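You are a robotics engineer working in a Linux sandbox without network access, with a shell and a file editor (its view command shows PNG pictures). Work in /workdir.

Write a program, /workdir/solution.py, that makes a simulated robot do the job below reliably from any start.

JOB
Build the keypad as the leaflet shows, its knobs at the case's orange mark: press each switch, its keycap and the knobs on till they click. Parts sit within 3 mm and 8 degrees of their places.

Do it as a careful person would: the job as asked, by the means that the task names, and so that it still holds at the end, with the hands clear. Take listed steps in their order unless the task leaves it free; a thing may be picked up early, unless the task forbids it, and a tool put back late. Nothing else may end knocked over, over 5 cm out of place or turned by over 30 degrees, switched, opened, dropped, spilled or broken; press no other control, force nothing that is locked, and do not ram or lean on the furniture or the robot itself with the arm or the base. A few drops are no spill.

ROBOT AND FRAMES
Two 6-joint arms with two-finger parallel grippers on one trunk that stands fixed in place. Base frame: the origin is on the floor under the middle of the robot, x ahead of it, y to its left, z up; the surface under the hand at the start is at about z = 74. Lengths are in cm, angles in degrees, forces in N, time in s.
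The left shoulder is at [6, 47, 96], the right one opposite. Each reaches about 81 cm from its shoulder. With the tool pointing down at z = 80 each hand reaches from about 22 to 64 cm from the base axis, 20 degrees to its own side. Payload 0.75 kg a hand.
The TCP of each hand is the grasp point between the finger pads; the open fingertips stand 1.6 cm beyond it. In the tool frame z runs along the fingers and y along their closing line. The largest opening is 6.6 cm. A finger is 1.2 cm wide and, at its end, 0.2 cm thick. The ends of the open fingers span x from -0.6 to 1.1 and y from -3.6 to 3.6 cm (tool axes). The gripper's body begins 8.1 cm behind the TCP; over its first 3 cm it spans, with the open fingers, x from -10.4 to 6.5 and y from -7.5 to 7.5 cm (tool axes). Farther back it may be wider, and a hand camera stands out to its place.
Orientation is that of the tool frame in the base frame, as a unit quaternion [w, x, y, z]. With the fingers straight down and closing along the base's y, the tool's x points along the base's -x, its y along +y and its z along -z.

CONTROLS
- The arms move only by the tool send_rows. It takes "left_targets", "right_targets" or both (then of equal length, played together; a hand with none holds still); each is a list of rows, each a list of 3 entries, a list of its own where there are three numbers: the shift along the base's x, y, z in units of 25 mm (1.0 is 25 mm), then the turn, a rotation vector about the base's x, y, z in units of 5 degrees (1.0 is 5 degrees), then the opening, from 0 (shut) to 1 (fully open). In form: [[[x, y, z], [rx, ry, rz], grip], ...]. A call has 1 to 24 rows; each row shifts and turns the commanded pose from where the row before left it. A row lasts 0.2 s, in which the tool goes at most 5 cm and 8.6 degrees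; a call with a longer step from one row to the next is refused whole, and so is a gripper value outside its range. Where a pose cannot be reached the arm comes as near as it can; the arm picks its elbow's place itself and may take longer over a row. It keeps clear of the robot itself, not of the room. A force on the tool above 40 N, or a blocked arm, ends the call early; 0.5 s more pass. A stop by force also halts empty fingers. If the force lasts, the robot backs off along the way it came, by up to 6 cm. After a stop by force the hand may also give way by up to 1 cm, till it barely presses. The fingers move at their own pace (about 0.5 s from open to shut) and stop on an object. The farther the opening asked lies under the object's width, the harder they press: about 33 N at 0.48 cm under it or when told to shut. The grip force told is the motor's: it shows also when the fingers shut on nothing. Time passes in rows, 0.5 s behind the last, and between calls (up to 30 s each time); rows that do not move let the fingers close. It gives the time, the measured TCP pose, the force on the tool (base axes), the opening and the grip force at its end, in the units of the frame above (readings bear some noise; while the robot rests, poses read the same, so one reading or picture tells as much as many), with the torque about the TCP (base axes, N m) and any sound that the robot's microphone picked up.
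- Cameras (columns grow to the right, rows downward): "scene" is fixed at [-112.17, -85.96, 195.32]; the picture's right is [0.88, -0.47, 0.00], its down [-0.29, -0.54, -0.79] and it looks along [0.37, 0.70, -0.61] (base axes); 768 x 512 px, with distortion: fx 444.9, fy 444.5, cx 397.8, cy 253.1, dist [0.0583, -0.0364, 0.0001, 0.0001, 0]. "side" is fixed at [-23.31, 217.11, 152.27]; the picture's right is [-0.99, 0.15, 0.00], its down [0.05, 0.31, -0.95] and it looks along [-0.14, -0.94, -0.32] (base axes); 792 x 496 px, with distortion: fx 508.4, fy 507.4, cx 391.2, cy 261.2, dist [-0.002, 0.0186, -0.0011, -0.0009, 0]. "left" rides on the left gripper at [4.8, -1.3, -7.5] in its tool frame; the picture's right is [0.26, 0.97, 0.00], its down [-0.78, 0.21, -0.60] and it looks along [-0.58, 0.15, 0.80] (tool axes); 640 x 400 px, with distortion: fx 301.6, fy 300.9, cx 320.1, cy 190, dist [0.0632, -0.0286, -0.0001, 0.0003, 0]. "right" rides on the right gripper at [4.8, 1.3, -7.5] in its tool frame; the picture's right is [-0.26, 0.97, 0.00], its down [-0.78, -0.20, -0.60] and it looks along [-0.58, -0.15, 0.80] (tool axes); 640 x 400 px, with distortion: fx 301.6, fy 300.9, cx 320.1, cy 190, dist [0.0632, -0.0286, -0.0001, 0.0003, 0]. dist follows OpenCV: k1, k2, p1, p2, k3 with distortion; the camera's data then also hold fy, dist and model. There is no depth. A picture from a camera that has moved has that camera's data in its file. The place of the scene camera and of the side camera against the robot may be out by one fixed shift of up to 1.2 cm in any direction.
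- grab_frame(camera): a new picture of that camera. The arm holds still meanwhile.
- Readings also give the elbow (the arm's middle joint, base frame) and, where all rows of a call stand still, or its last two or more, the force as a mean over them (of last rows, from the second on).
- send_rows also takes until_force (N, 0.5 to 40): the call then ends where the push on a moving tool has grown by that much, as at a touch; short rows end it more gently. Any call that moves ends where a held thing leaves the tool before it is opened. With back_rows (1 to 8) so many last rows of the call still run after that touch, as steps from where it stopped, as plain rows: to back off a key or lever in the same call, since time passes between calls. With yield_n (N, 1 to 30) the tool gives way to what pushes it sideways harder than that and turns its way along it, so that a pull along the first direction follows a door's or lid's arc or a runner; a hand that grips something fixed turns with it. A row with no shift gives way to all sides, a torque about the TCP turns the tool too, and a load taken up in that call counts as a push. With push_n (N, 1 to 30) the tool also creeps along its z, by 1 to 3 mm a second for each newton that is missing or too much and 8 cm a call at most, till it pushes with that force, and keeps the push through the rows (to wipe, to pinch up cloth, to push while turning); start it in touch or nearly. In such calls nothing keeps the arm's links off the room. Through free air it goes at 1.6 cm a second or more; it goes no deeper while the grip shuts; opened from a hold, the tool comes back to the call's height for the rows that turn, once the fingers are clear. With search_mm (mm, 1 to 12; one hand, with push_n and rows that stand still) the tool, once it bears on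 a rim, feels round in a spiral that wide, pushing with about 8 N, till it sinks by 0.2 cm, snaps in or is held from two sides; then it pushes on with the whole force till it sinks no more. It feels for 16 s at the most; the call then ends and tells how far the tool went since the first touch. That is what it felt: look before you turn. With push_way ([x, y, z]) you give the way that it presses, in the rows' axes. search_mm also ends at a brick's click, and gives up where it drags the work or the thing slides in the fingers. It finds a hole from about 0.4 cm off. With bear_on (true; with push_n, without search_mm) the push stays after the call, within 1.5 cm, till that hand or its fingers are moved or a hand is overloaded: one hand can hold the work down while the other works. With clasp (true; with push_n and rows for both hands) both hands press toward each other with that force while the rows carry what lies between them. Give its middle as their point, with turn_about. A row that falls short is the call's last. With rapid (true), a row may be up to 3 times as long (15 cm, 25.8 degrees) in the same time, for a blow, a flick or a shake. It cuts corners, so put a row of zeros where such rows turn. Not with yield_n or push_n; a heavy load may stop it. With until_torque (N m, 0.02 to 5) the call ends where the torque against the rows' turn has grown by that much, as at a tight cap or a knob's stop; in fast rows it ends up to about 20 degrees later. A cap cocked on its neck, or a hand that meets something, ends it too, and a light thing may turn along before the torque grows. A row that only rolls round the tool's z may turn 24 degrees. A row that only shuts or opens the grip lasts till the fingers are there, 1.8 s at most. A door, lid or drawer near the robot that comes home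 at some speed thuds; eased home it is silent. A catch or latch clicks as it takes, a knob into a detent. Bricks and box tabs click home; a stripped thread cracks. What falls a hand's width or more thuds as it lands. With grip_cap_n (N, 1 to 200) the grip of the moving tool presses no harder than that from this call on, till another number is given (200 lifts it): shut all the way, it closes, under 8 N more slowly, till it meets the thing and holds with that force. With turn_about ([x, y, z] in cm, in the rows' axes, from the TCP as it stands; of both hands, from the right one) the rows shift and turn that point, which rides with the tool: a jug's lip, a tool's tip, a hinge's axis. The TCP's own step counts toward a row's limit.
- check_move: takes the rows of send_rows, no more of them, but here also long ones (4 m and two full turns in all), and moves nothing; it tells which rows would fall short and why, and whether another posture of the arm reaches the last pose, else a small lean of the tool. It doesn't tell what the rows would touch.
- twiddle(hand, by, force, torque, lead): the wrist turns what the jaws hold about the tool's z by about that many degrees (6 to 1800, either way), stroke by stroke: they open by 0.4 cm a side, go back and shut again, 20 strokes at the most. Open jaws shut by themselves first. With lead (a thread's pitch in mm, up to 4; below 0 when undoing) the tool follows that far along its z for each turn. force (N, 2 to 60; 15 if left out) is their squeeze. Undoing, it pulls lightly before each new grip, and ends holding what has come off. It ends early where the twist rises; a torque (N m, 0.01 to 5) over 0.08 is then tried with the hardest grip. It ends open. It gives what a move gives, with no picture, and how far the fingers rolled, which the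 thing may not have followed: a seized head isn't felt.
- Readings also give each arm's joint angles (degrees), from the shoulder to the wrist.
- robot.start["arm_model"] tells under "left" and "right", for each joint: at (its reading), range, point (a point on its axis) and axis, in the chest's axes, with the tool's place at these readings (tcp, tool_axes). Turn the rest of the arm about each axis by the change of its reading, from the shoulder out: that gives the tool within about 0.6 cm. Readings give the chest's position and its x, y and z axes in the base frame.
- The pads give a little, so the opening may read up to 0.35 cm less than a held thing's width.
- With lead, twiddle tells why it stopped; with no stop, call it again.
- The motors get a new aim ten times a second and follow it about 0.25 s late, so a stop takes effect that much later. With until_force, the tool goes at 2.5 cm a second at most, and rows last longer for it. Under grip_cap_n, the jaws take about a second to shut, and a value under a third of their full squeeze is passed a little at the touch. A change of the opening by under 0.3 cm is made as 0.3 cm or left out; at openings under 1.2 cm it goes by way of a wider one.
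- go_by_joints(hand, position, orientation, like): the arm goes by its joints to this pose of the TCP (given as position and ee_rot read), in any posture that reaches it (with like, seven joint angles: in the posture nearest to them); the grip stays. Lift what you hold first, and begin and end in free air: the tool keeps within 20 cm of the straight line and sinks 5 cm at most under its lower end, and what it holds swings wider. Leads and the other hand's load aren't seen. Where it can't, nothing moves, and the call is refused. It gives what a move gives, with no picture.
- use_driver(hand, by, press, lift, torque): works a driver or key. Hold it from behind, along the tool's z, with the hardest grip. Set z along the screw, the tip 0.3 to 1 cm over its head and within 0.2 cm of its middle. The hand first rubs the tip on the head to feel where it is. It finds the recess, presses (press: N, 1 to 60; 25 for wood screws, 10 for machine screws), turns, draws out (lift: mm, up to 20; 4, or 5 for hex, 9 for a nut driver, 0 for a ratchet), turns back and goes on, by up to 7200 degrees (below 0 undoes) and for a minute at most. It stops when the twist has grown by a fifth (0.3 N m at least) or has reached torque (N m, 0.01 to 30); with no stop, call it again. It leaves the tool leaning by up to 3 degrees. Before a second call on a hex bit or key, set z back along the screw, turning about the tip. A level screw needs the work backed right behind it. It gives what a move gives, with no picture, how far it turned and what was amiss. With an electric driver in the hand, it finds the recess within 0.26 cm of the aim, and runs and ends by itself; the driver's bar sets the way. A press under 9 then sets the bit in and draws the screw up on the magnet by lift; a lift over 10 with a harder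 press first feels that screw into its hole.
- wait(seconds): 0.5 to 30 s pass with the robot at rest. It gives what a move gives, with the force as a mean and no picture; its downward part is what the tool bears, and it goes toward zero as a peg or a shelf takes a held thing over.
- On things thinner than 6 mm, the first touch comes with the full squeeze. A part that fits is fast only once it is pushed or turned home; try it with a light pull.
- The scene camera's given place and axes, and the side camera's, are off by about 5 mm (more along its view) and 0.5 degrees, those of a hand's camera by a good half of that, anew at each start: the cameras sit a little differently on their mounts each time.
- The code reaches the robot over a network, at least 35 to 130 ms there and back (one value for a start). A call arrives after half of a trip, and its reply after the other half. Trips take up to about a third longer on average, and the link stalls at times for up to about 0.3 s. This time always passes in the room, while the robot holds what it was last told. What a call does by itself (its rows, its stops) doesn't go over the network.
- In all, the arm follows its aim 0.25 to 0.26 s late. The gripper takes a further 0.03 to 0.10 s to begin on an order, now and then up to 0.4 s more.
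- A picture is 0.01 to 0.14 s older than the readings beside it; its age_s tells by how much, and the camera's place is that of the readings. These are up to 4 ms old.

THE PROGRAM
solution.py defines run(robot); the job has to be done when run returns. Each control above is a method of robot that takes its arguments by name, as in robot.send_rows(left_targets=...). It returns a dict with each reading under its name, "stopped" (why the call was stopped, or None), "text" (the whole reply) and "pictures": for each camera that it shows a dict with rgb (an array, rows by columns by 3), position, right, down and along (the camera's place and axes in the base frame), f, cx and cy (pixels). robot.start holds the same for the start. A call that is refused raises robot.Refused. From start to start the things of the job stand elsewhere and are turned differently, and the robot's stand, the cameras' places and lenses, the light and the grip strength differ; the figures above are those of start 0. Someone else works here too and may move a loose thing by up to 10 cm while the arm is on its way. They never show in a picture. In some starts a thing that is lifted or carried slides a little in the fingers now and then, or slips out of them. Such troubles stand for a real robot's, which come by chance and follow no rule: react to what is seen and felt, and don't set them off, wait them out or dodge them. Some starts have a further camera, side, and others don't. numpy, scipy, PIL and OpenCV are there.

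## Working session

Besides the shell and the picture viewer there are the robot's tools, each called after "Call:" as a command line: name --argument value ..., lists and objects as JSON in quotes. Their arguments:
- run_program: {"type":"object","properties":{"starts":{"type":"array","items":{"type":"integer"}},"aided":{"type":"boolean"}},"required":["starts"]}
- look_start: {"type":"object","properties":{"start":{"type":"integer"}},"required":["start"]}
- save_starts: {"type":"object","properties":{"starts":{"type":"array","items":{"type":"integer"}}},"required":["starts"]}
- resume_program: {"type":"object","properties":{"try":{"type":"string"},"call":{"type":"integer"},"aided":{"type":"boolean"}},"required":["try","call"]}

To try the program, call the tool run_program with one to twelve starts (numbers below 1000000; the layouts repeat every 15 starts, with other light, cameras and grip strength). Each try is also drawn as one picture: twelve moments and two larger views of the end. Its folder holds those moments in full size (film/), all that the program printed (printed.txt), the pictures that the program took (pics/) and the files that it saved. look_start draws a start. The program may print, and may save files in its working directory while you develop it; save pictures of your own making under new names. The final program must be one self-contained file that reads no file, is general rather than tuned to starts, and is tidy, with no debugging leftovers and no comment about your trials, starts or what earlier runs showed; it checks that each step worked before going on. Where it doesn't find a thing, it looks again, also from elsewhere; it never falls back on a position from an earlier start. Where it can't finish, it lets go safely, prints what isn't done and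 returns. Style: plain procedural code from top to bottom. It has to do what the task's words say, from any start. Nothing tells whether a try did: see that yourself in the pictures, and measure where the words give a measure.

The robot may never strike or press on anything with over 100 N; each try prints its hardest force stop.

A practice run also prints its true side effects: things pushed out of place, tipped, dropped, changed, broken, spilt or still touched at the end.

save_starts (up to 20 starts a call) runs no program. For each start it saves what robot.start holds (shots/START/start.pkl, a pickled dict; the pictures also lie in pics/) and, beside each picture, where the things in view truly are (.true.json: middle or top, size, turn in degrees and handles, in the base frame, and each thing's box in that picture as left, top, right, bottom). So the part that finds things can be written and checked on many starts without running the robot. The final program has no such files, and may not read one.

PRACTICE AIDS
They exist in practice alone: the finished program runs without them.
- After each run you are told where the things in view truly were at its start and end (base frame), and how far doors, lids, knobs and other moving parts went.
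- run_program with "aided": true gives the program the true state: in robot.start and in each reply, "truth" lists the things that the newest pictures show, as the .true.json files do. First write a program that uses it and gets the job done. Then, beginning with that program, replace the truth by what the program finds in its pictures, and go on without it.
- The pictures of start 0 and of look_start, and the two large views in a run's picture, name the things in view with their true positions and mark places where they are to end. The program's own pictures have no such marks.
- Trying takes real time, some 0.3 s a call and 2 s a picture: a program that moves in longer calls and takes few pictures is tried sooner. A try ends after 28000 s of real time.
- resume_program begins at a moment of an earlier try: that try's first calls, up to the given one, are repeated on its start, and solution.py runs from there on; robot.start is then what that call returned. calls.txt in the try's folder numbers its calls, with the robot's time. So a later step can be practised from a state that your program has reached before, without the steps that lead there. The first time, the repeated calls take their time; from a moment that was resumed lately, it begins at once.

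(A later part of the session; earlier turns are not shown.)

View /workdir/v/a.png

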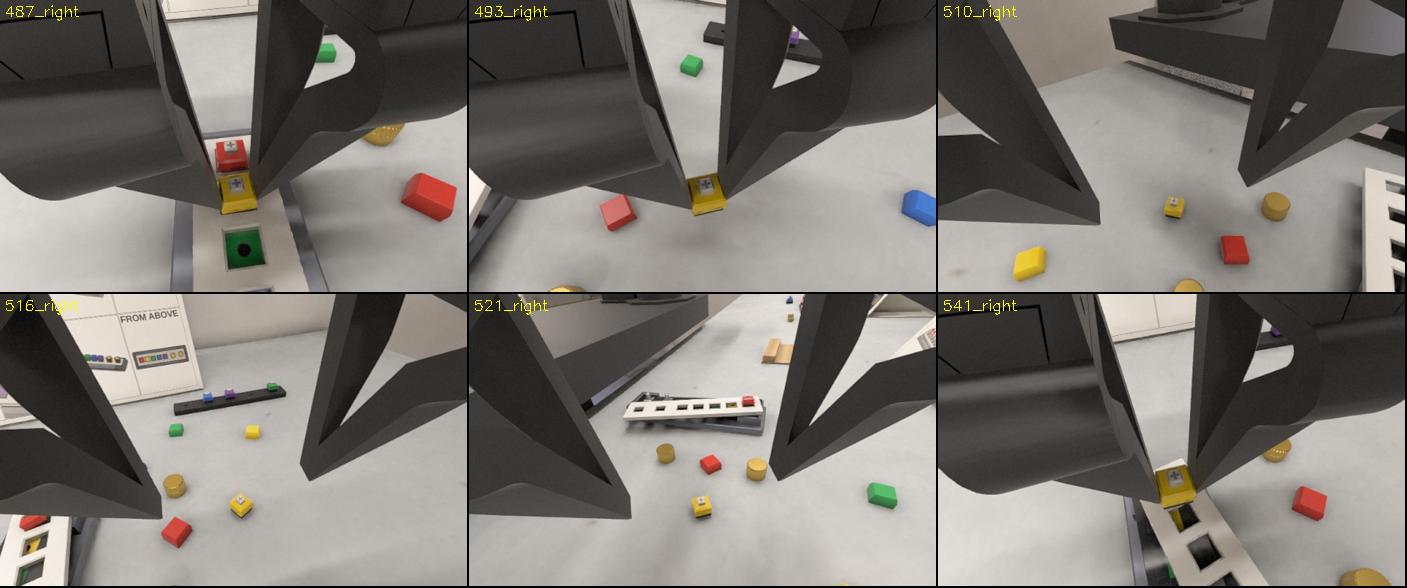

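```bash
cd /workdir && ls && cat mk mkf && wc -l p?.py && cat p5.py
```

```text
all.py
an1.py
an2.py
an3.py
an4.py
an5.py
an6.py
an7.py
b0.py
ba1.pkl
ba1.py
ba2.py
ba3.py
ba4.py
bak
cal1.py
cal2.py
cams5.pkl
cams8.pkl
common.py
dev.py
dev_miss.py
drop.py
drop2.py
ds.py
dv.py
ed.py
ef.py
ev.py
exp.py
exp_drop.py
exprun.py
final1.py
final2.py
final3.py
final4.py
final5.py
jl.py
kin.py
last.py
lay.py
lg.py
mk
mkf
mkn.py
mkr.py
mkr2.py
mont.py
ms.py
nt.py
off.py
old
p1.py
p2.py
p3.py
p4.py
p5.py
p6.py
part.py
pics
raw.py
raw2.py
rawv.py
rb.py
runs
sh.py
shots
solution.py
start0
t1.py
t10.py
t11.py
t12.py
t13.py
t14.py
t15.py
t16.py
t17.py
t18.py
t19.py
t2.py
t20.py
t21.py
t22.py
t23.py
t24.py
t25.py
t26.py
t27.py
t28.py
t29.py
t3.py
t30.py
t31.py
t32.py
t33.py
t34.py
t35.py
t36.py
t37.py
t38.py
t39.py
t4.py
t40.py
t41.py
t42.py
t43.py
t44.py
t45.py
t46.py
t47.py
t48.py
t49.py
t5.py
t50.py
t51.py
t52.py
t53.py
t54.py
t55.py
t56.py
t57.py
t58.py
t59.py
t6.py
t60.py
t61.py
t62.py
t63.py
t64.py
t65.py
t66.py
t67.py
t68.py
t69.py
t7.py
t70.py
t71.py
t72.py
t73.py
t74.py
t75.py
t76.py
t77.py
t78.py
t79.py
t8.py
t80.py
t81.py
t82.py
t83.py
t84.py
t85.py
t86.py
t87.py
t88.py
t89.py
t9.py
tl.py
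tr.py
v
cat p[0-9].py dev.py > solution.py
cat p[0-9].py | grep -v '^ *note(' > solution.py
  307 p1.py
  277 p2.py
  129 p3.py
  389 p4.py
  200 p5.py
  429 p6.py
 1731 total
# ---------------------------------------------------------------- planning grips
# A grip is the pose of the hand in the frame of the thing; the fingers close along the thing's y.

LEANS = range(-33, 46, 3)    # any farther, and the gripper's body comes too near the table
WIDTHS = {"case": 6.2, "board": 4.0, "plate": 4.0, "switch": 1.5, "cap": 1.75, "knob": 1.98}
GRIP_HEIGHTS = {"case": 0.3, "board": -0.12, "plate": -0.05, "switch": 0.7, "cap": 0.25, "knob": 0.5}
GRIP_PLACES = {"case": (0, 4, -4, 8, -8), "board": (0, 4, -4), "plate": (0, 4, -4)}
ASKEW = {"switch": (0, 8, -8), "cap": (0, 8, -8, 18, -18, 30, -30), "knob": range(0, 90, 15)}
SEAT_HEIGHTS = {"case": 0.0, "board": PAD_TOP, "plate": BOARD_TOP, "switch": BOARD_TOP,
                "cap": BOARD_TOP + 1.2, "knob": BOARD_TOP + 0.7}


def list_things():
    """The things of the job, in the leaflet's order."""
    entries = [(kind, kind, None, 0.0) for kind in ("case", "board", "plate")]
    entries += [(f"{colour} {kind}", kind, colour, x) for kind in ("switch", "cap") for colour, x in KEY_X.items()]
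    entries += [(f"{which} knob", "knob", "yellow", x) for which, x in zip(("inner", "outer"), SHAFT_X)]
    THINGS.clear()
    for name, kind, colour, x in entries:
        THINGS[name] = {"name": name, "kind": kind, "colour": colour, "seat": frame([x, 0, SEAT_HEIGHTS[kind]]),
                        "pose": None, "origin": None, "sought": False, "built": False, "done": False}


def seat_of(thing):
    return THINGS["case"]["pose"] @ thing["seat"]


def strain(hand, poses):
    """What it costs to come down to these poses: nothing if the hand is upright and far from the arm's limits,
    and endlessly much beyond them. A pose like one that has just failed costs more."""
    margin = np.min([leeway(hand, stop) for stop in (above(hover(poses)), raised(poses, 6), raised(poses, -1))], 0)
    lean = degrees(np.arctan2(-poses[..., 2, 0], -poses[..., 2, 2]))
    # With the camera underneath, a leaning hand sees its load from the side and judges it less well.
    costs = 6 * np.exp(-np.maximum(margin, 0) / 2.5) + np.maximum(lean / 17, -lean / 24) ** 2
    for x in (-10.9, 6) if THINGS["plate"]["built"] else ():
        body = (poses @ [x, 0, -9.7, 1])[..., :3]
        costs += 10 * np.maximum(KEYPAD_TOP + 0.5 - body[..., 2], 0) * (gap_from(THINGS["case"], body) < 4)
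    for setback in HANDS[hand]["setbacks"]:
        away = poses - setback
        costs += 2 * (norm(away[..., :2, 3], axis=-1) < 7) * (norm(away[..., :3, :3], axis=(-2, -1)) < 0.6)
    return np.where((margin > 0) & (lean > LEANS[0] - 1) & (lean < LEANS[-1] + 1), costs, np.inf)


def crowding(thing, poses):
    """What it costs that other things stand where the fingers go, for a thing that is taken at each of these poses."""
    sides = np.array([[x, y * (WIDTHS[thing["kind"]] / 2 + 0.8), 0.7] for x in (-0.7, 0.7) for y in (-1, 1)])
    points = np.array([apply(pose, sides) for pose in poses])
    others = [other for other in loose_things() if other is not thing]
    others += [dict(part, pose=seat_of(part)) for part in THINGS.values() if part["built"] and part["kind"] in SMALL]
    others += ROBOT["fixtures"] if foot_of(thing, thing["pose"]) < TABLE + 0.4 else []
    return sum((30 * np.maximum(0.8 - gap_from(other, points).min(1), 0) for other in others), np.zeros(len(poses)))


def pick_options(hand, thing, anyhow=False):
    """The grips that the hand can take, each with the best of the poses that the thing may be taken to have, and with
    its cost. A small part that lies level may be taken by any side, and askew: the fingers turn it square."""
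    kind = thing["kind"]
    tilt = round(tilt_of(thing["pose"])) if kind in SMALL else 0
    rolls = (0, 8, -8) if kind == "switch" and not tilt else (0,)
    ways = list(itertools.product(GRIP_PLACES.get(kind, (0,)), rolls, (0, 180), LEANS))
    grips = np.array([frame([x, 0, 0], radians([roll, -tilt, 0])) @ pointing_down([0, 0, 0], yaw, lean)
                      for x, roll, yaw, lean in ways])
    grips[:, 2, 3] = MIDDLES[kind] if is_tipped(thing) else GRIP_HEIGHTS[kind] + 0.5 * abs(grips[:, 2, 0])
    sides = range(0, 360, 10) if anyhow else range(0, 360, 90) if kind in SMALL and tilt % 180 == 0 else (0,)
    turns = list(itertools.product(sides, (0, 10, -10) if tilt % 180 else ASKEW.get(kind, (0,))))
    middle = apply(thing["pose"], [0, 0, MIDDLES.get(kind, 0)])
    poses = np.array([level(middle, side + askew) @ frame(-middle) @ thing["pose"] for side, askew in turns])
    costs = crowding(thing, poses) + [abs(askew) / (300 if kind == "knob" else 3) for _, askew in turns]
    costs = costs[:, None] + [3 * abs(x) + abs(roll) / 2 for x, roll, _, _ in ways]
    costs += strain(hand, poses[:, None] @ grips)
    possible = np.isfinite(costs).any(0)
    possible[0] = True    # there is always an option, if only at an endless cost
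    return grips[possible], poses[costs.argmin(0)][possible], costs.min(0)[possible]


def lies_awkwardly(thing):
    """Whether a small part can hardly be gripped square where it lies, so that it is better taken anyhow."""
    square, anyhow = (min(pick_options(hand, thing, way)[2].min() for hand in SIDE) for way in (False, True))
    return square > anyhow + 14


def carry_costs(hand, options, targets):
    """For each target pose and each grip: the cost of bringing the thing there."""
    grips, _, costs = options
    batches = np.array_split(targets, 1 + len(targets) // 100)
    return costs + np.concatenate([strain(hand, batch[:, None] @ grips) for batch in batches])


def plan_carry(thing, targets, extra=0.0, anyhow=False):
    """The cheapest way to bring a thing to one of these poses: cost, hand, grip, the thing's pose and the target."""
    plans = []
    for hand in SIDE:
        grips, poses, _ = options = pick_options(hand, thing, anyhow)
        costs = carry_costs(hand, options, targets) + np.reshape(extra, (-1, 1))
        target, grip = np.unravel_index(costs.argmin(), costs.shape)
        plans.append((costs.min(), hand, grips[grip], poses[grip], targets[target]))
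    return min(plans, key=lambda plan: plan[0])


def slide_poses(start, moves, share):
    """Where a thing is after a share of each of these moves: x and y in cm, and a turn in degrees."""
    poses = np.tile(start, (len(moves), 1, 1))
    poses[:, :3, :3] = Rotation.from_euler("z", share * moves[:, 2:], degrees=True).as_matrix() @ start[:3, :3]
    poses[:, :2, 3] += share * moves[:, :2]
    return poses


def best_slide(ways, costs):
    """Of these ways for the case, the cheapest that a hand can follow throughout: cost, hand, grip and its number."""
    best = (np.inf, None, None, 0)
    for hand in SIDE:
        for grip, _, effort in zip(*pick_options(hand, THINGS["case"])):
            rivals = np.flatnonzero(costs + effort < best[0])
            totals = costs[rivals] + effort + strain(hand, ways[rivals, -1] @ grip)
            rivals, totals = rivals[totals < best[0]], totals[totals < best[0]]
            totals[(leeway(hand, ways[rivals, 1:] @ grip) < 1).any(1)] = np.inf
            if np.isfinite(totals).any():
                best = (totals.min(), hand, grip, rivals[totals.argmin()])
    return best


def plan_case():
    """Chooses where to slide the case so that the hands can build well. Gives what that gains, the hand, the grip,
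    the move (x, y and turn), the points that the case sweeps, and the caps and knobs that lie in its way."""
    case = THINGS["case"]
    start = level(case["pose"][:3, 3], yaw_of(case["pose"]))
    moves = np.array([[0, 0, 0]] + [[x - start[0, 3], y - start[1, 3], turn] for x in np.arange(27, 49, 1.5)
                                    for y in range(-8, 16, 2) for turn in range(-96, 97, 12)])
    rim = np.array([[x, y, 0, 1] for x in range(-10, 11, 2) for y in (-3.1, 0, 3.1)])
    stages = np.stack([slide_poses(start, moves, share) for share in np.linspace(0, 1, 13)], 1)
    swept = np.einsum("nsij,kj->nski", stages, rim)[..., :3]
    to_edge = swept[..., 0].min(2) - BENCH[0, 0]
    costs = np.where(to_edge.min(1) > -1, 4 * np.maximum(1 - to_edge[:, -1], 0) ** 2, np.inf)
    parts, in_way = [thing for thing in loose_things() if thing is not case], []
    for part in parts:
        gaps = gap_from(part, swept).min(2) - 1.2 * (part["kind"] == "switch")
        nearness = np.where(gaps.min(1) < min(1.2, gaps[0, 0] - 0.2), np.inf, 4 * np.maximum(3.5 - gaps[:, -1], 0) ** 2)
        in_way.append((nearness > 12) & (part["kind"] in ("cap", "knob")))
        costs += np.where(in_way[-1], 12, nearness)
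    free = np.isfinite(costs)
    for part in parts:
        own = [carry_costs(hand, pick_options(hand, part), stages[free, -1] @ part["seat"]).min(1) for hand in SIDE]
        costs[free] += np.minimum(np.min(own, 0), 16 if part["kind"] in ("cap", "knob") else 60)
    cost, hand, grip, move = best_slide(stages, costs)
    return (min(costs[0], 999) - cost, hand, grip, moves[move], swept[move].reshape(-1, 3),
            [part for part, blocks in zip(parts, in_way) if blocks[move]])


def free_places(thing, swept=()):
    """Places on the table where a small part can be put, clear of the other things, their stands and these points."""
    taken = ROBOT["stands"] + list(swept)
    places = np.array([[x, y, TABLE] for x in range(27, 52, 3) for y in range(-30, 31, 3)])
    places = [place for place in places[room_at(places, thing) > 4]
              if all(norm((points - place)[:, :2], axis=1).min() > 5.5 for points in taken)]
    if not places:
        raise Trouble(f"there is no free place for the {thing['name']}")
    return places


def lying(thing, place, yaw, tilt):
    """The pose of a small part that touches the table at this place."""
    pose = tilted(thing, place, yaw, tilt)
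    return raised(pose, TABLE - foot_of(thing, pose))


def plan_aside(thing, seat, swept=()):
    """The cheapest way to bring a small part to a free place, and from there to its seat."""
    places = free_places(thing, swept)
    onward = [plan_carry(dict(thing, pose=lying(thing, place, 0, 0)), seat[None])[0] for place in places]
    targets = np.array([lying(thing, place, yaw, 0) for place in places for yaw in range(0, 360, 30)])
    return plan_carry(thing, targets, np.repeat(onward, 12) + 0.02 * norm((targets - thing["pose"])[:, :2, 3], axis=1))


def plan_righting(thing):
    """The best way to lay a tipped part down nearer to upright. From 30 degrees it drops onto its foot by itself;
    where one move can't turn it that far, it is laid so that the next one can."""
    targets, extra = [], []
    for place, yaw in itertools.product(free_places(thing), range(0, 360, 30)):
        middle = place + [0, 0, 0.8]
        takes = np.array([pointing_down(middle, yaw + 180, 42), pointing_down(middle, yaw, -30)])
        onward = min(min(strain(hand, takes).min() for hand in SIDE), 35)
        for tilt in (10, 20, 30, 80, 95, 110, 140, 170):
            targets.append(lying(thing, place, yaw, tilt))
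            unfinished = (tilt / 12) ** 2 if tilt < 45 else onward + (50 if tilt < 125 else 100)
            extra.append(unfinished + 0.02 * norm(place - thing["pose"][:3, 3]))
    return plan_carry(thing, np.array(targets), extra, lies_awkwardly(thing))


def plan_press(top):
    """The hand that presses best on this place, its pose in the place's frame, and the point of it that touches."""
    plans = []
    for hand, yaw, lean in itertools.product(SIDE, range(0, 360, 30), range(-24, 25, 6)):
        corner = np.array([0.4 * np.sign(lean), 0, 0])
        spot = pointing_down([0, 0, 0], yaw, lean) @ frame(-corner)
        way = inv(HANDS[hand]["aim"]) @ top @ spot
        cost = strain(hand, raised(top @ spot, -2)) + (lean / 8) ** 2
        plans.append((cost + 0.02 * norm(way[:3, 3]) + 0.5 * norm(turn_of(way)), hand, spot, corner))
    return min(plans, key=lambda plan: plan[0])[1:]
```

```bash
cd /workdir && cat p6.py; cat exp.py; cat mkr2.py
```

```text
# ---------------------------------------------------------------- picking and placing

# How far above its seat a part first meets what it goes into.
ENTRIES = {"board": 0.7, "plate": 0.55, "switch": 0.55, "cap": 0.4, "knob": 1.0}


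def lose(thing):
    """Gives up a thing's place. The case keeps its last one till the hands are free to look round."""
    ROBOT["unsure"] = True
    if thing["kind"] != "case":
        thing["pose"] = None
    raise Trouble(f"the {thing['name']} isn't where it was")


def confirm(thing, *views):
    if not fit_thing(best_views(views, thing, thing["pose"]), thing):
        lose(thing)


def fit_held(view, thing):
    """Measures how a thing sits in the fingers. It can turn only about the place where they pinch it."""
    state, hand_at = HANDS[view["hand"]], true_pose(view["hand"], view["joints"])
    if not holds(view["hand"], thing):
        raise Trouble(f"the {thing['name']} has left the fingers")
    pinch = frame(state["grip"][:3, 3])
    contours = contours_of(thing, inv(pinch), eye=state["grip"] @ state["camera"])
    expected = hand_at @ inv(state["grip"]) @ pinch
    if thing["kind"] == "plate":    # in the hand's shadow its rim is no lighter than the table
        contours = contours[1:]
    roll = {"switch": 6, "plate": 0.5}.get(thing["kind"], 1)
    # Each search: how far the thing may have slid down, the spans, and the share of its contours that has to match.
    if thing["kind"] in SMALL:
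        searches, doubt = [([0], [0.4, 0.1, 0.1, 2 * roll, 0, 0], 0.6)], [0.15, 0.04, 0.06, roll, 1.5, 1]
        if not is_tipped(thing):
            searches.append((np.linspace(0, 1, 5), [0.8, 0.1, 0.15, 2 * roll, 0, 0], 0.85))
    else:
        searches, doubt = [([0], [0.5, 0, 0.3, 0, 8, 0], 0.6)], [0.5, 0.05, 0.15, roll, 3, 0.5]
    for slides, spans, needed in searches:
        pose, _, slide = max(((*search([view], contours, raised(expected, -slide), spans), slide) for slide in slides),
                             key=lambda found: found[1])
        pose, support = refine([view], contours, pose, raised(expected, -slide), doubt)
        note("held", thing["name"], n=len(support), sup=support.mean(), d=np.r_[(inv(expected) @ pose)[:3, 3], degrees(turn_of(inv(expected) @ pose))], tilt=tilt_of(pose), show=(view, contours, pose))
        if len(support) > 15 and support.mean() > needed:
            state["grip"] = pinch @ inv(pose) @ hand_at
            break
    state["load"] = [apply(inv(state["grip"]), solid) for solid in SOLIDS[thing["kind"]]]
    return without_load(view)


def without_load(view):
    state = HANDS[view["hand"]]
    blank_out(view, inv(state["camera"]), state["load"])
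    return view


def holds(hand, thing):
    """Whether the fingers stand as far apart as the thing is wide. A tipped part may be held by any two sides."""
    tolerance = 1.0 if tilt_of(thing["origin"]) > 45 else 0.35
    return abs(reading(hand, "gripper_width") - WIDTHS[thing["kind"]] + 0.1) < tolerance


def close_on(hand, thing, grip, opening):
    """Comes down round a thing and shuts the fingers, gently at first, or they would jolt its neighbours over.
    The hand settles meanwhile. Tips that end too low on a switch could wedge in the plate, so they take it anew."""
    is_switch, pose = thing["kind"] == "switch", thing["origin"] @ grip
    # Beside a thing that lies aslant, one open finger meets the table early and has to bear on it.
    sunk = TABLE - apply(pose, box(0.5, opening / 2 + 0.15, [0]))[:, 2].min()
    for allowance in (0, 0.12, 0.24, 0.36):
        HANDS[hand]["opening"] = opening
        descend(hand, raised(pose, max(allowance, sunk)), np.zeros(3), 0.11 if is_switch else 0.16)
        if sunk > allowance:
            steer(hand, np.array([0, 0, allowance - sunk]))
        set_fingers(hand, 0, grip_cap_n=4)
        tips = apply(inv(thing["origin"]) @ hand_pose(hand), [[-0.5, 0, 0], [0.5, 0, 0]])
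        note("tips", thing["name"], allowance, low=tips[:, 2].min())
        if not is_switch or is_tipped(thing) or tips[:, 2].min() > 0.35:
            return set_fingers(hand, 0, grip_cap_n=200)
        set_fingers(hand, opening, grip_cap_n=200)
        rise(hand)
    raise Trouble(f"the fingers get no good hold of the {thing['name']}")


def pick(hand, thing, grip, taken_as):
    state = HANDS[hand]
    turned = inv(thing["pose"]) @ taken_as
    state["opening"] = WIDEST
    confirm(thing, look_from(hand, hover(taken_as @ grip)))
    across = apply(inv(turned), np.concatenate(SOLIDS[thing["kind"]]))[:, 1]
    thing["origin"] = thing["pose"] @ turned
    if foot_of(thing, thing["pose"]) > TABLE + 0.4:
        ROBOT["stands"].append(spine_of(thing, thing["pose"]))
    close_on(hand, thing, grip, min(2 * abs(across).max() + 1.0, WIDEST))
    note("grip", thing["name"], width=reading(hand, "gripper_width"), lean=degrees(np.arcsin(-grip[2, 0])))
    if not holds(hand, thing):
        let_go(hand)
        raise Trouble(f"the fingers missed the {thing['name']}")
    state.update(held=thing, grip=frame((inv(thing["origin"]) @ hand_pose(hand) - grip)[:3, 3] * [1, 0, 1]) @ grip)
    return fit_held(look(hand), thing)


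def let_go(hand, room=1.4):
    """The fingers open wide only once the arm has taken its weight off them, or they would drag the case along."""
    HANDS[hand].update(held=None, load=[])
    joints, width = read_joints(hand), reading(hand, "gripper_width")
    for force, gap in ((-3, 0.9), (-9, room)):
        push(hand, joints, force, 3)
        set_fingers(hand, width + gap)
    rise(hand)
    set_fingers(hand, WIDEST)


def slide_case(hand, grip, move):
    case = THINGS["case"]
    pick(hand, case, grip, case["pose"])
    poses = [slide_poses(case["pose"], move[None], share)[0] @ HANDS[hand]["grip"]
             for share in np.r_[0, eased(int(6 + max(1.5 * norm(move[:2]), abs(move[2]) / 3)))]]
    joints = joints_for(hand, np.array(poses)) + radians(SLIDING_LEAD)
    play(hand, joint_path(hand, joints[0], 3) + [forward(hand, angles) for angles in joints])
    push(hand, read_joints(hand), -3)
    reached = hand_pose(hand) @ inv(HANDS[hand]["grip"])
    case["pose"] = level([*reached[:2, 3], TABLE], yaw_of(reached))
    let_go(hand)
    confirm(case, look(hand))


def lower(hand, target, entry, tolerance):
    """Lowers what the hand holds toward a target pose, lined up by this height above it, till it rests."""
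    grip = HANDS[hand]["grip"]
    point, goal = inv(grip)[:3, 3], target[:3, 3]
    ROBOT["sounds"].clear()
    descend(hand, raised(target @ grip, entry + 0.2), point, tolerance)
    for _ in range(6):
        miss = goal - apply(hand_pose(hand), point)
        if ROBOT["sounds"] or miss[2] > 0.15 or reading(hand, "ft_force")[2] > 8:
            break
        steer(hand, np.r_[np.clip(miss[:2], -0.15, 0.15), np.clip(miss[2], -0.7, -0.3)])
    note("sunk", _, at=apply(inv(target) @ hand_pose(hand), point), f=reading(hand, "ft_force"))


def load_against(hand, target):
    """Where the thing that the hand holds is, in a target's frame."""
    return (inv(target) @ hand_pose(hand) @ inv(HANDS[hand]["grip"]))[:3, 3]


def snapped():
    return ROBOT["sounds"][-1:] in (["snap"], ["click"])


def goes_in(hand, thing, target):
    """Tries to set a part in. A cap or a knob would topple from its stem, so it is pressed on while it is held.
    Once it is half on it stays there, click or not: drawn off again, it could lift the board with it."""
    entry = ENTRIES[thing["kind"]]
    lower(hand, target, entry, 0.11)
    x, y, height = load_against(hand, target)
    if thing["kind"] == "switch" and height > 0.25 and max(abs(x), abs(y)) > 0.155:
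        return False    # let go there, it would cock on the hole's rim
    if thing["kind"] not in ("cap", "knob"):
        return height < entry - 0.12
    for _ in range(6 if height < 0.7 * entry else 0):
        if not snapped() and reading(hand, "ft_force")[2] < 19:
            steer(hand, np.array([0, 0, -0.25]))
    note("onstem", snapped(), at=load_against(hand, target), f=reading(hand, "ft_force"))
    return snapped() or load_against(hand, target)[2] < entry / 2


def put_down(hand, thing, target):
    fit_held(look_from(hand, hover(target @ HANDS[hand]["grip"])), thing)
    lower(hand, target, 0.4, 0.12 if thing["kind"] == "switch" and foot_of(thing, target) > TABLE + 0.4 else 0.5)
    thing["pose"] = None if thing["kind"] in SMALL else target
    let_go(hand)
    if thing["kind"] in SMALL:
        examine(apply(target, [0, 0, 0.7]), [thing])
    else:
        confirm(thing, look_from(hand, hover(target @ HANDS[hand]["grip"])))


def move_aside(thing, plan):
    cost, hand, grip, taken_as, target = plan
    note("aside", thing["name"], cost, hand, at=target[:3, 3], tilt=tilt_of(target), yaw=yaw_of(target))
    if np.isinf(cost):
        raise Trouble(f"the {thing['name']} is out of reach")
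    pick(hand, thing, grip, taken_as)
    put_down(hand, thing, target)


def check_flat(views, thing):
    """Makes sure that the board or the plate lies down in the case, with neither end riding on a wall."""
    case, shafts = THINGS["case"], [shaft + [0, 0, PAD_TOP] for shaft in SHAFTS]
    inside = [apply(thing["seat"], SOLIDS[thing["kind"]][0])] + shafts
    bare = union("dark", SOLIDS["case"], inside) + [("orange", MARK, WALLS + inside)]
    own = contours_of(thing, thing["seat"], WALLS + shafts)
    poses, shares = [], []
    for contours, spans in ((bare, [0.3, 0.2, 0.2, 0, 0, 0]), (own, [0.5, 0.2, 0.4, 0, 2.5, 0])):
        pose, _ = search(views, contours, case["pose"], spans, 4)
        for _ in range(2):
            pose, support = refine(views, contours, pose, case["pose"], [0.5, 0.5, 0.5, 1, 3, 1])
        poses.append(pose @ thing["seat"])
        shares.append(support.sum() / (len(support) + 5))
    seat, thing["pose"] = poses
    gaps = spine_of(thing, thing["pose"]) - spine_of(thing, seat)
    note("flat", thing["name"], shares=shares, gaps=gaps[[0, -1]].ravel(), show=(views[-1], contours, pose))
    if min(shares) < 0.55 or gaps[:, 2].max() > 0.22 or norm(gaps[:, :2], axis=1).max() > 0.3:
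        raise Trouble(f"the {thing['name']} doesn't lie flat in the case")


def sits(view, thing):
    """Whether a view shows a small part in its place on the keypad."""
    kind, seat = thing["kind"], seat_of(thing)
    around = [apply(inv(thing["seat"]), solid) for other in THINGS.values() for solid in built_solids(other)[:2]
              if other["kind"] in SMALL and other["seat"][0, 3] != thing["seat"][0, 3]]
    contours = contours_of(thing, around=around)
    turn = 0.1 if kind == "knob" else 8
    pose, _ = search([view], contours, seat, [0.3, 0.3, 0, 0, 0, turn])
    pose, support = refine([view], contours, pose, seat, [0.3, 0.3, 0.05, 0.3, 0.3, turn])
    corners = SOLIDS[kind][0]
    farthest = norm(apply(pose, corners) - apply(seat, corners), axis=1).max()
    note("home", thing["name"], n=len(support), sup=support.mean(), d=np.r_[(inv(seat) @ pose)[:3, 3], degrees(turn_of(inv(seat) @ pose))], far=farthest, show=(view, contours, pose))
    return len(support) > 15 and support.mean() > 0.72 and farthest < 0.3


def check_seat(view, thing):
    """Makes sure that a small part sits in its place; the case may have given way a little under it."""
    confirm(THINGS["case"], view)
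    if not sits(view, thing):
        check_closely(thing)


def check_closely(thing):
    """Makes sure from three sides that a small part stands upright in its place."""
    thing.update(built=False, pose=None)
    examine(apply(seat_of(thing), [0, 0, 0.7]), [thing])
    thing["built"] = (thing["pose"] is not None and tilt_of(thing["pose"]) < 5
                      and norm((thing["pose"] - seat_of(thing))[:3, 3]) < 0.4)
    if not thing["built"]:
        raise Trouble(f"the {thing['name']} doesn't sit in its place")


def look_past_load(hand, thing, view):
    """The board and the plate hide the case below them, so the hand moves aside to see that it is still there."""
    case = THINGS["case"]
    rim = apply(case["pose"], [[x, y, 1] for x in range(-10, 11, 2) for y in (-3, 3)])
    poses = [above(seat_of(thing) @ level([x, y, 0], yaw) @ HANDS[hand]["grip"])
             for x in range(-12, 13, 4) for y in range(-12, 13, 4) for yaw in (-30, 0, 30)]
    poses = [pose for pose in poses if leeway(hand, pose) > 0]
    poses.sort(key=lambda pose: -sight_of(dict(view, joints=joints_for(hand, pose)), rim))
    for pose in poses[:9:4]:
        rise(hand)
        travel(hand, pose)
        if fit_thing([without_load(look(hand))], dict(case), 0.6):
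            return
    lose(case)


def within_reach(hand, target, heights):
    """A target for what the hand holds, tilted a little if the arm can't otherwise reach these heights over it."""
    tilts = np.array(list(itertools.product(range(-9, 10, 3), range(-9, 10, 3), [0])))
    targets = np.array([target @ frame(turn=radians(tilt)) for tilt in tilts])
    margin = np.min([leeway(hand, raised(targets @ HANDS[hand]["grip"], height)) for height in heights], 0)
    return targets[(norm(tilts, axis=1) - 5 * np.minimum(margin, 0)).argmin()]


def over_seat(hand, thing):
    return hover(within_reach(hand, seat_of(thing), (5, 10)) @ HANDS[hand]["grip"])


def lay_in(hand, thing, grip):
    """Lays the board or the plate into the case."""
    confirm(THINGS["case"], *end_views(hand, hover(seat_of(thing) @ grip)))
    look_past_load(hand, thing, pick(hand, thing, grip, thing["pose"]))
    for _ in range(2):
        fit_held(look_from(hand, over_seat(hand, thing)), thing)
        if goes_in(hand, thing, within_reach(hand, seat_of(thing), (0, 5))):
            break
    thing["pose"] = seat_of(thing)
    let_go(hand, 2.5)
    check_flat(end_views(hand, over_seat(hand, thing)), thing)
    thing.update(built=True, done=True)


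def fit_in(hand, thing):
    """Sets the small part that the hand holds on its place."""
    for nudge in (0, 0, 0.12, -0.12):
        confirm(THINGS["case"], fit_held(look_from(hand, over_seat(hand, thing)), thing))
        if goes_in(hand, thing, within_reach(hand, seat_of(thing) @ frame([nudge, 0, 0]), (0, 5))):
            break
    else:
        raise Trouble(f"the {thing['name']} doesn't go in")
    thing["built"] = True
    let_go(hand, 2.5)
    check_seat(look_from(hand, over_seat(hand, thing)), thing)
    thing["done"] = snapped()


def press(thing):
    """Presses a part home with the shut fingertips."""
    case = THINGS["case"]
    top = thing["seat"] @ frame([0, 0, 0.1 + max(solid[:, 2].max() for solid in SOLIDS[thing["kind"]])])
    hand, spot, corner = plan_press(case["pose"] @ top)
    HANDS[hand]["opening"] = WIDEST
    confirm(case, look_from(hand, hover(case["pose"] @ top @ spot)))
    HANDS[hand]["opening"] = 0
    descend(hand, raised(case["pose"] @ top @ spot, 0.3), corner, 0.17)
    steer(hand, np.array([0, 0, -0.65]))
    joints = read_joints(hand)
    for force in range(3, 25, 2):
        push(hand, joints, force, 3)
        if snapped() or norm(reading(hand, "ft_force")) > 31:
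            break
    note("pressed", thing["name"], ROBOT["sounds"][:], f=reading(hand, "ft_force"), at=apply(inv(case["pose"] @ top) @ hand_pose(hand), corner))
    push(hand, joints, 0)
    rise(hand)
    set_fingers(hand, WIDEST)
    check_seat(look_from(hand, hover(case["pose"] @ top @ spot)), thing)
    thing["done"] = snapped()
    if not thing["done"]:
        HANDS[hand]["setbacks"].append(hand_pose(hand))
        check_closely(thing)


def place_case():
    """The case is too heavy to lift, so it is slid to where both hands reach it well."""
    case = THINGS["case"]
    gain, hand, grip, move, swept, in_way = plan_case()
    note("slide", gain, hand, move, [part["name"] for part in in_way])
    if gain < 8:
        case["done"] = True
    elif in_way:
        seat = slide_poses(case["pose"], move[None], 1)[0] @ in_way[0]["seat"]
        move_aside(in_way[0], plan_aside(in_way[0], seat, [swept]))
    else:
        slide_case(hand, grip, move)


def recover(hand):
    """Brings a hand back into free air. What it still holds goes back, or on a free place if it is small."""
    thing = HANDS[hand]["held"]
    if thing and not holds(hand, thing):
        thing["pose"] = None
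    if not thing or thing["pose"] is None or thing["kind"] == "case":
        let_go(hand)
    rise(hand)
    take_command(hand)
    if HANDS[hand]["held"]:
        places = free_places(thing) if thing["kind"] in SMALL else []
        targets = np.array([thing["origin"]]
                           + [lying(thing, place, yaw, 0) for place in places for yaw in range(0, 360, 30)])
        put_down(hand, thing, targets[strain(hand, targets @ HANDS[hand]["grip"]).argmin()])


def unload(hand):
    """Lowers a hand till what it holds rests on whatever lies below, and lets go."""
    HANDS[hand]["held"]["pose"] = None
    for _ in range(30):
        if reading(hand, "ft_force")[2] < 8 and hand_pose(hand)[2, 3] > TABLE + 0.8:
            steer(hand, np.array([0, 0, -0.7]))
    let_go(hand)


def advance(thing):
    """Takes the next step toward building a part in."""
    case = THINGS["case"]
    if all(other["pose"] is None for other in THINGS.values()):
        return survey()
    if ROBOT["unsure"] or case["pose"] is None or thing["pose"] is None:
        return look_round()
    if thing["built"]:
        return press(thing)
    if not case["done"]:
        return place_case()
    if thing["kind"] in SMALL and (is_tipped(thing) or lies_awkwardly(thing)):
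        return move_aside(thing, plan_righting(thing))
    seat = seat_of(thing)
    cost, hand, grip, taken_as, _ = plan_carry(thing, seat[None])
    note("plan", thing["name"], cost, hand)
    if cost > 4 and thing["kind"] in SMALL:
        detour = plan_aside(thing, seat)
        if detour[0] < cost + (2 if thing["origin"] is None and thing["kind"] != "switch" else -12):
            return move_aside(thing, detour)
    if np.isinf(cost):
        case["done"] = False
        raise Trouble(f"the {thing['name']} is out of reach")
    if thing["kind"] not in SMALL:
        return lay_in(hand, thing, grip)
    pick(hand, thing, grip, taken_as)
    fit_in(hand, thing)


def succeeds(step, subject):
    """Takes a step, and tells whether it went without trouble. Whatever went wrong, the hands must still get clear."""
    try:
        step(subject)
    except Exception as trouble:
        note("TROUBLE", str(trouble) if isinstance(trouble, Trouble) else "BUG " + __import__("traceback").format_exc()[-600:])
        print(f"A step failed: {trouble}")
        return False
    return True


def build_in(thing):
    """Works on a part till it is built in, or till that has taken too many steps. The hands end empty."""
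    note("begin", thing["name"])
    for state in HANDS.values():
        state["setbacks"].clear()
    for _ in range(18):
        if not succeeds(advance, thing):
            hand = ROBOT["hand"]
            HANDS[hand]["setbacks"].append(hand_pose(hand))
            if not any(succeeds(recover, hand) for _ in range(3)) and HANDS[hand]["held"]:
                succeeds(unload, hand)
        if thing["done"]:
            return True
    return False


def run(robot):
    ROBOT.update(robot=robot, reply=robot.start, sounds=[], stands=[], fixtures=[], hand="right", rounds=0, unsure=True)
    list_things()
    for hand in SIDE:
        wake(hand)
    for hand in SIDE:
        succeeds(take_command, hand)
    parts = [thing for thing in THINGS.values() if thing["kind"] != "case"]
    for part in parts:
        if not build_in(part):
            break
    for hand in SIDE:
        succeeds(park, hand)
    left = [part["name"] for part in parts if not part["done"]]
    print("Not built in: " + ", ".join(left) if left else "The keypad is built.")

def tell(tag):
    r=ROBOT['robot'].grab_frame(camera=ROBOT['hand'])
    print(tag,'|'.join(f"{t['name'][:12]} {t['centre']} y{t['yaw']:.0f} t{t['tilt']:.0f}" for t in r.get('truth') or [] if t['name'] in('keypad case','keypad board','switch plate','yellow key switch')))
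def main(k):
    if k==217:
        t=THINGS['board']
        for _ in range(2):
            if not t['done'] and not succeeds(advance,t): recover(ROBOT['hand'])
        return print(t['done'])
    t=THINGS['yellow switch']; tell('start')
    succeeds(press,t); tell('pressed')
    cost,hand,grip,taken_as,_=plan_carry(t,seat_of(t)[None]); print(cost)
    if cost>16: cost,hand,grip,taken_as,_=plan_aside(t,seat_of(t))
    pick(hand,t,grip,taken_as); tell('gripped'); take_turn(hand); tell('risen')
import glob,pickle
S={k:open(f'/tmp/s{k}.pkl','rb').read() for k in(217,219)}
src=''.join(open(f).read() for f in sorted(glob.glob('p[0-9].py')))+open('exp.py').read()+f'''
def run(robot):
    k=217 if robot.start['time_s']<400 else 219
    H,T,X=pickle.loads({S!r}[k])
    HANDS.update(H); THINGS.update(T); ROBOT.update(robot=robot,sounds=[],rounds=0,stands=[],fixtures=X,unsure=False,hand="right",reply=robot.wait(seconds=.5))
    for h in SIDE: take_command(h)
    main(k)
'''+open('dev.py').read()
open('solution.py','w').write(src)
```

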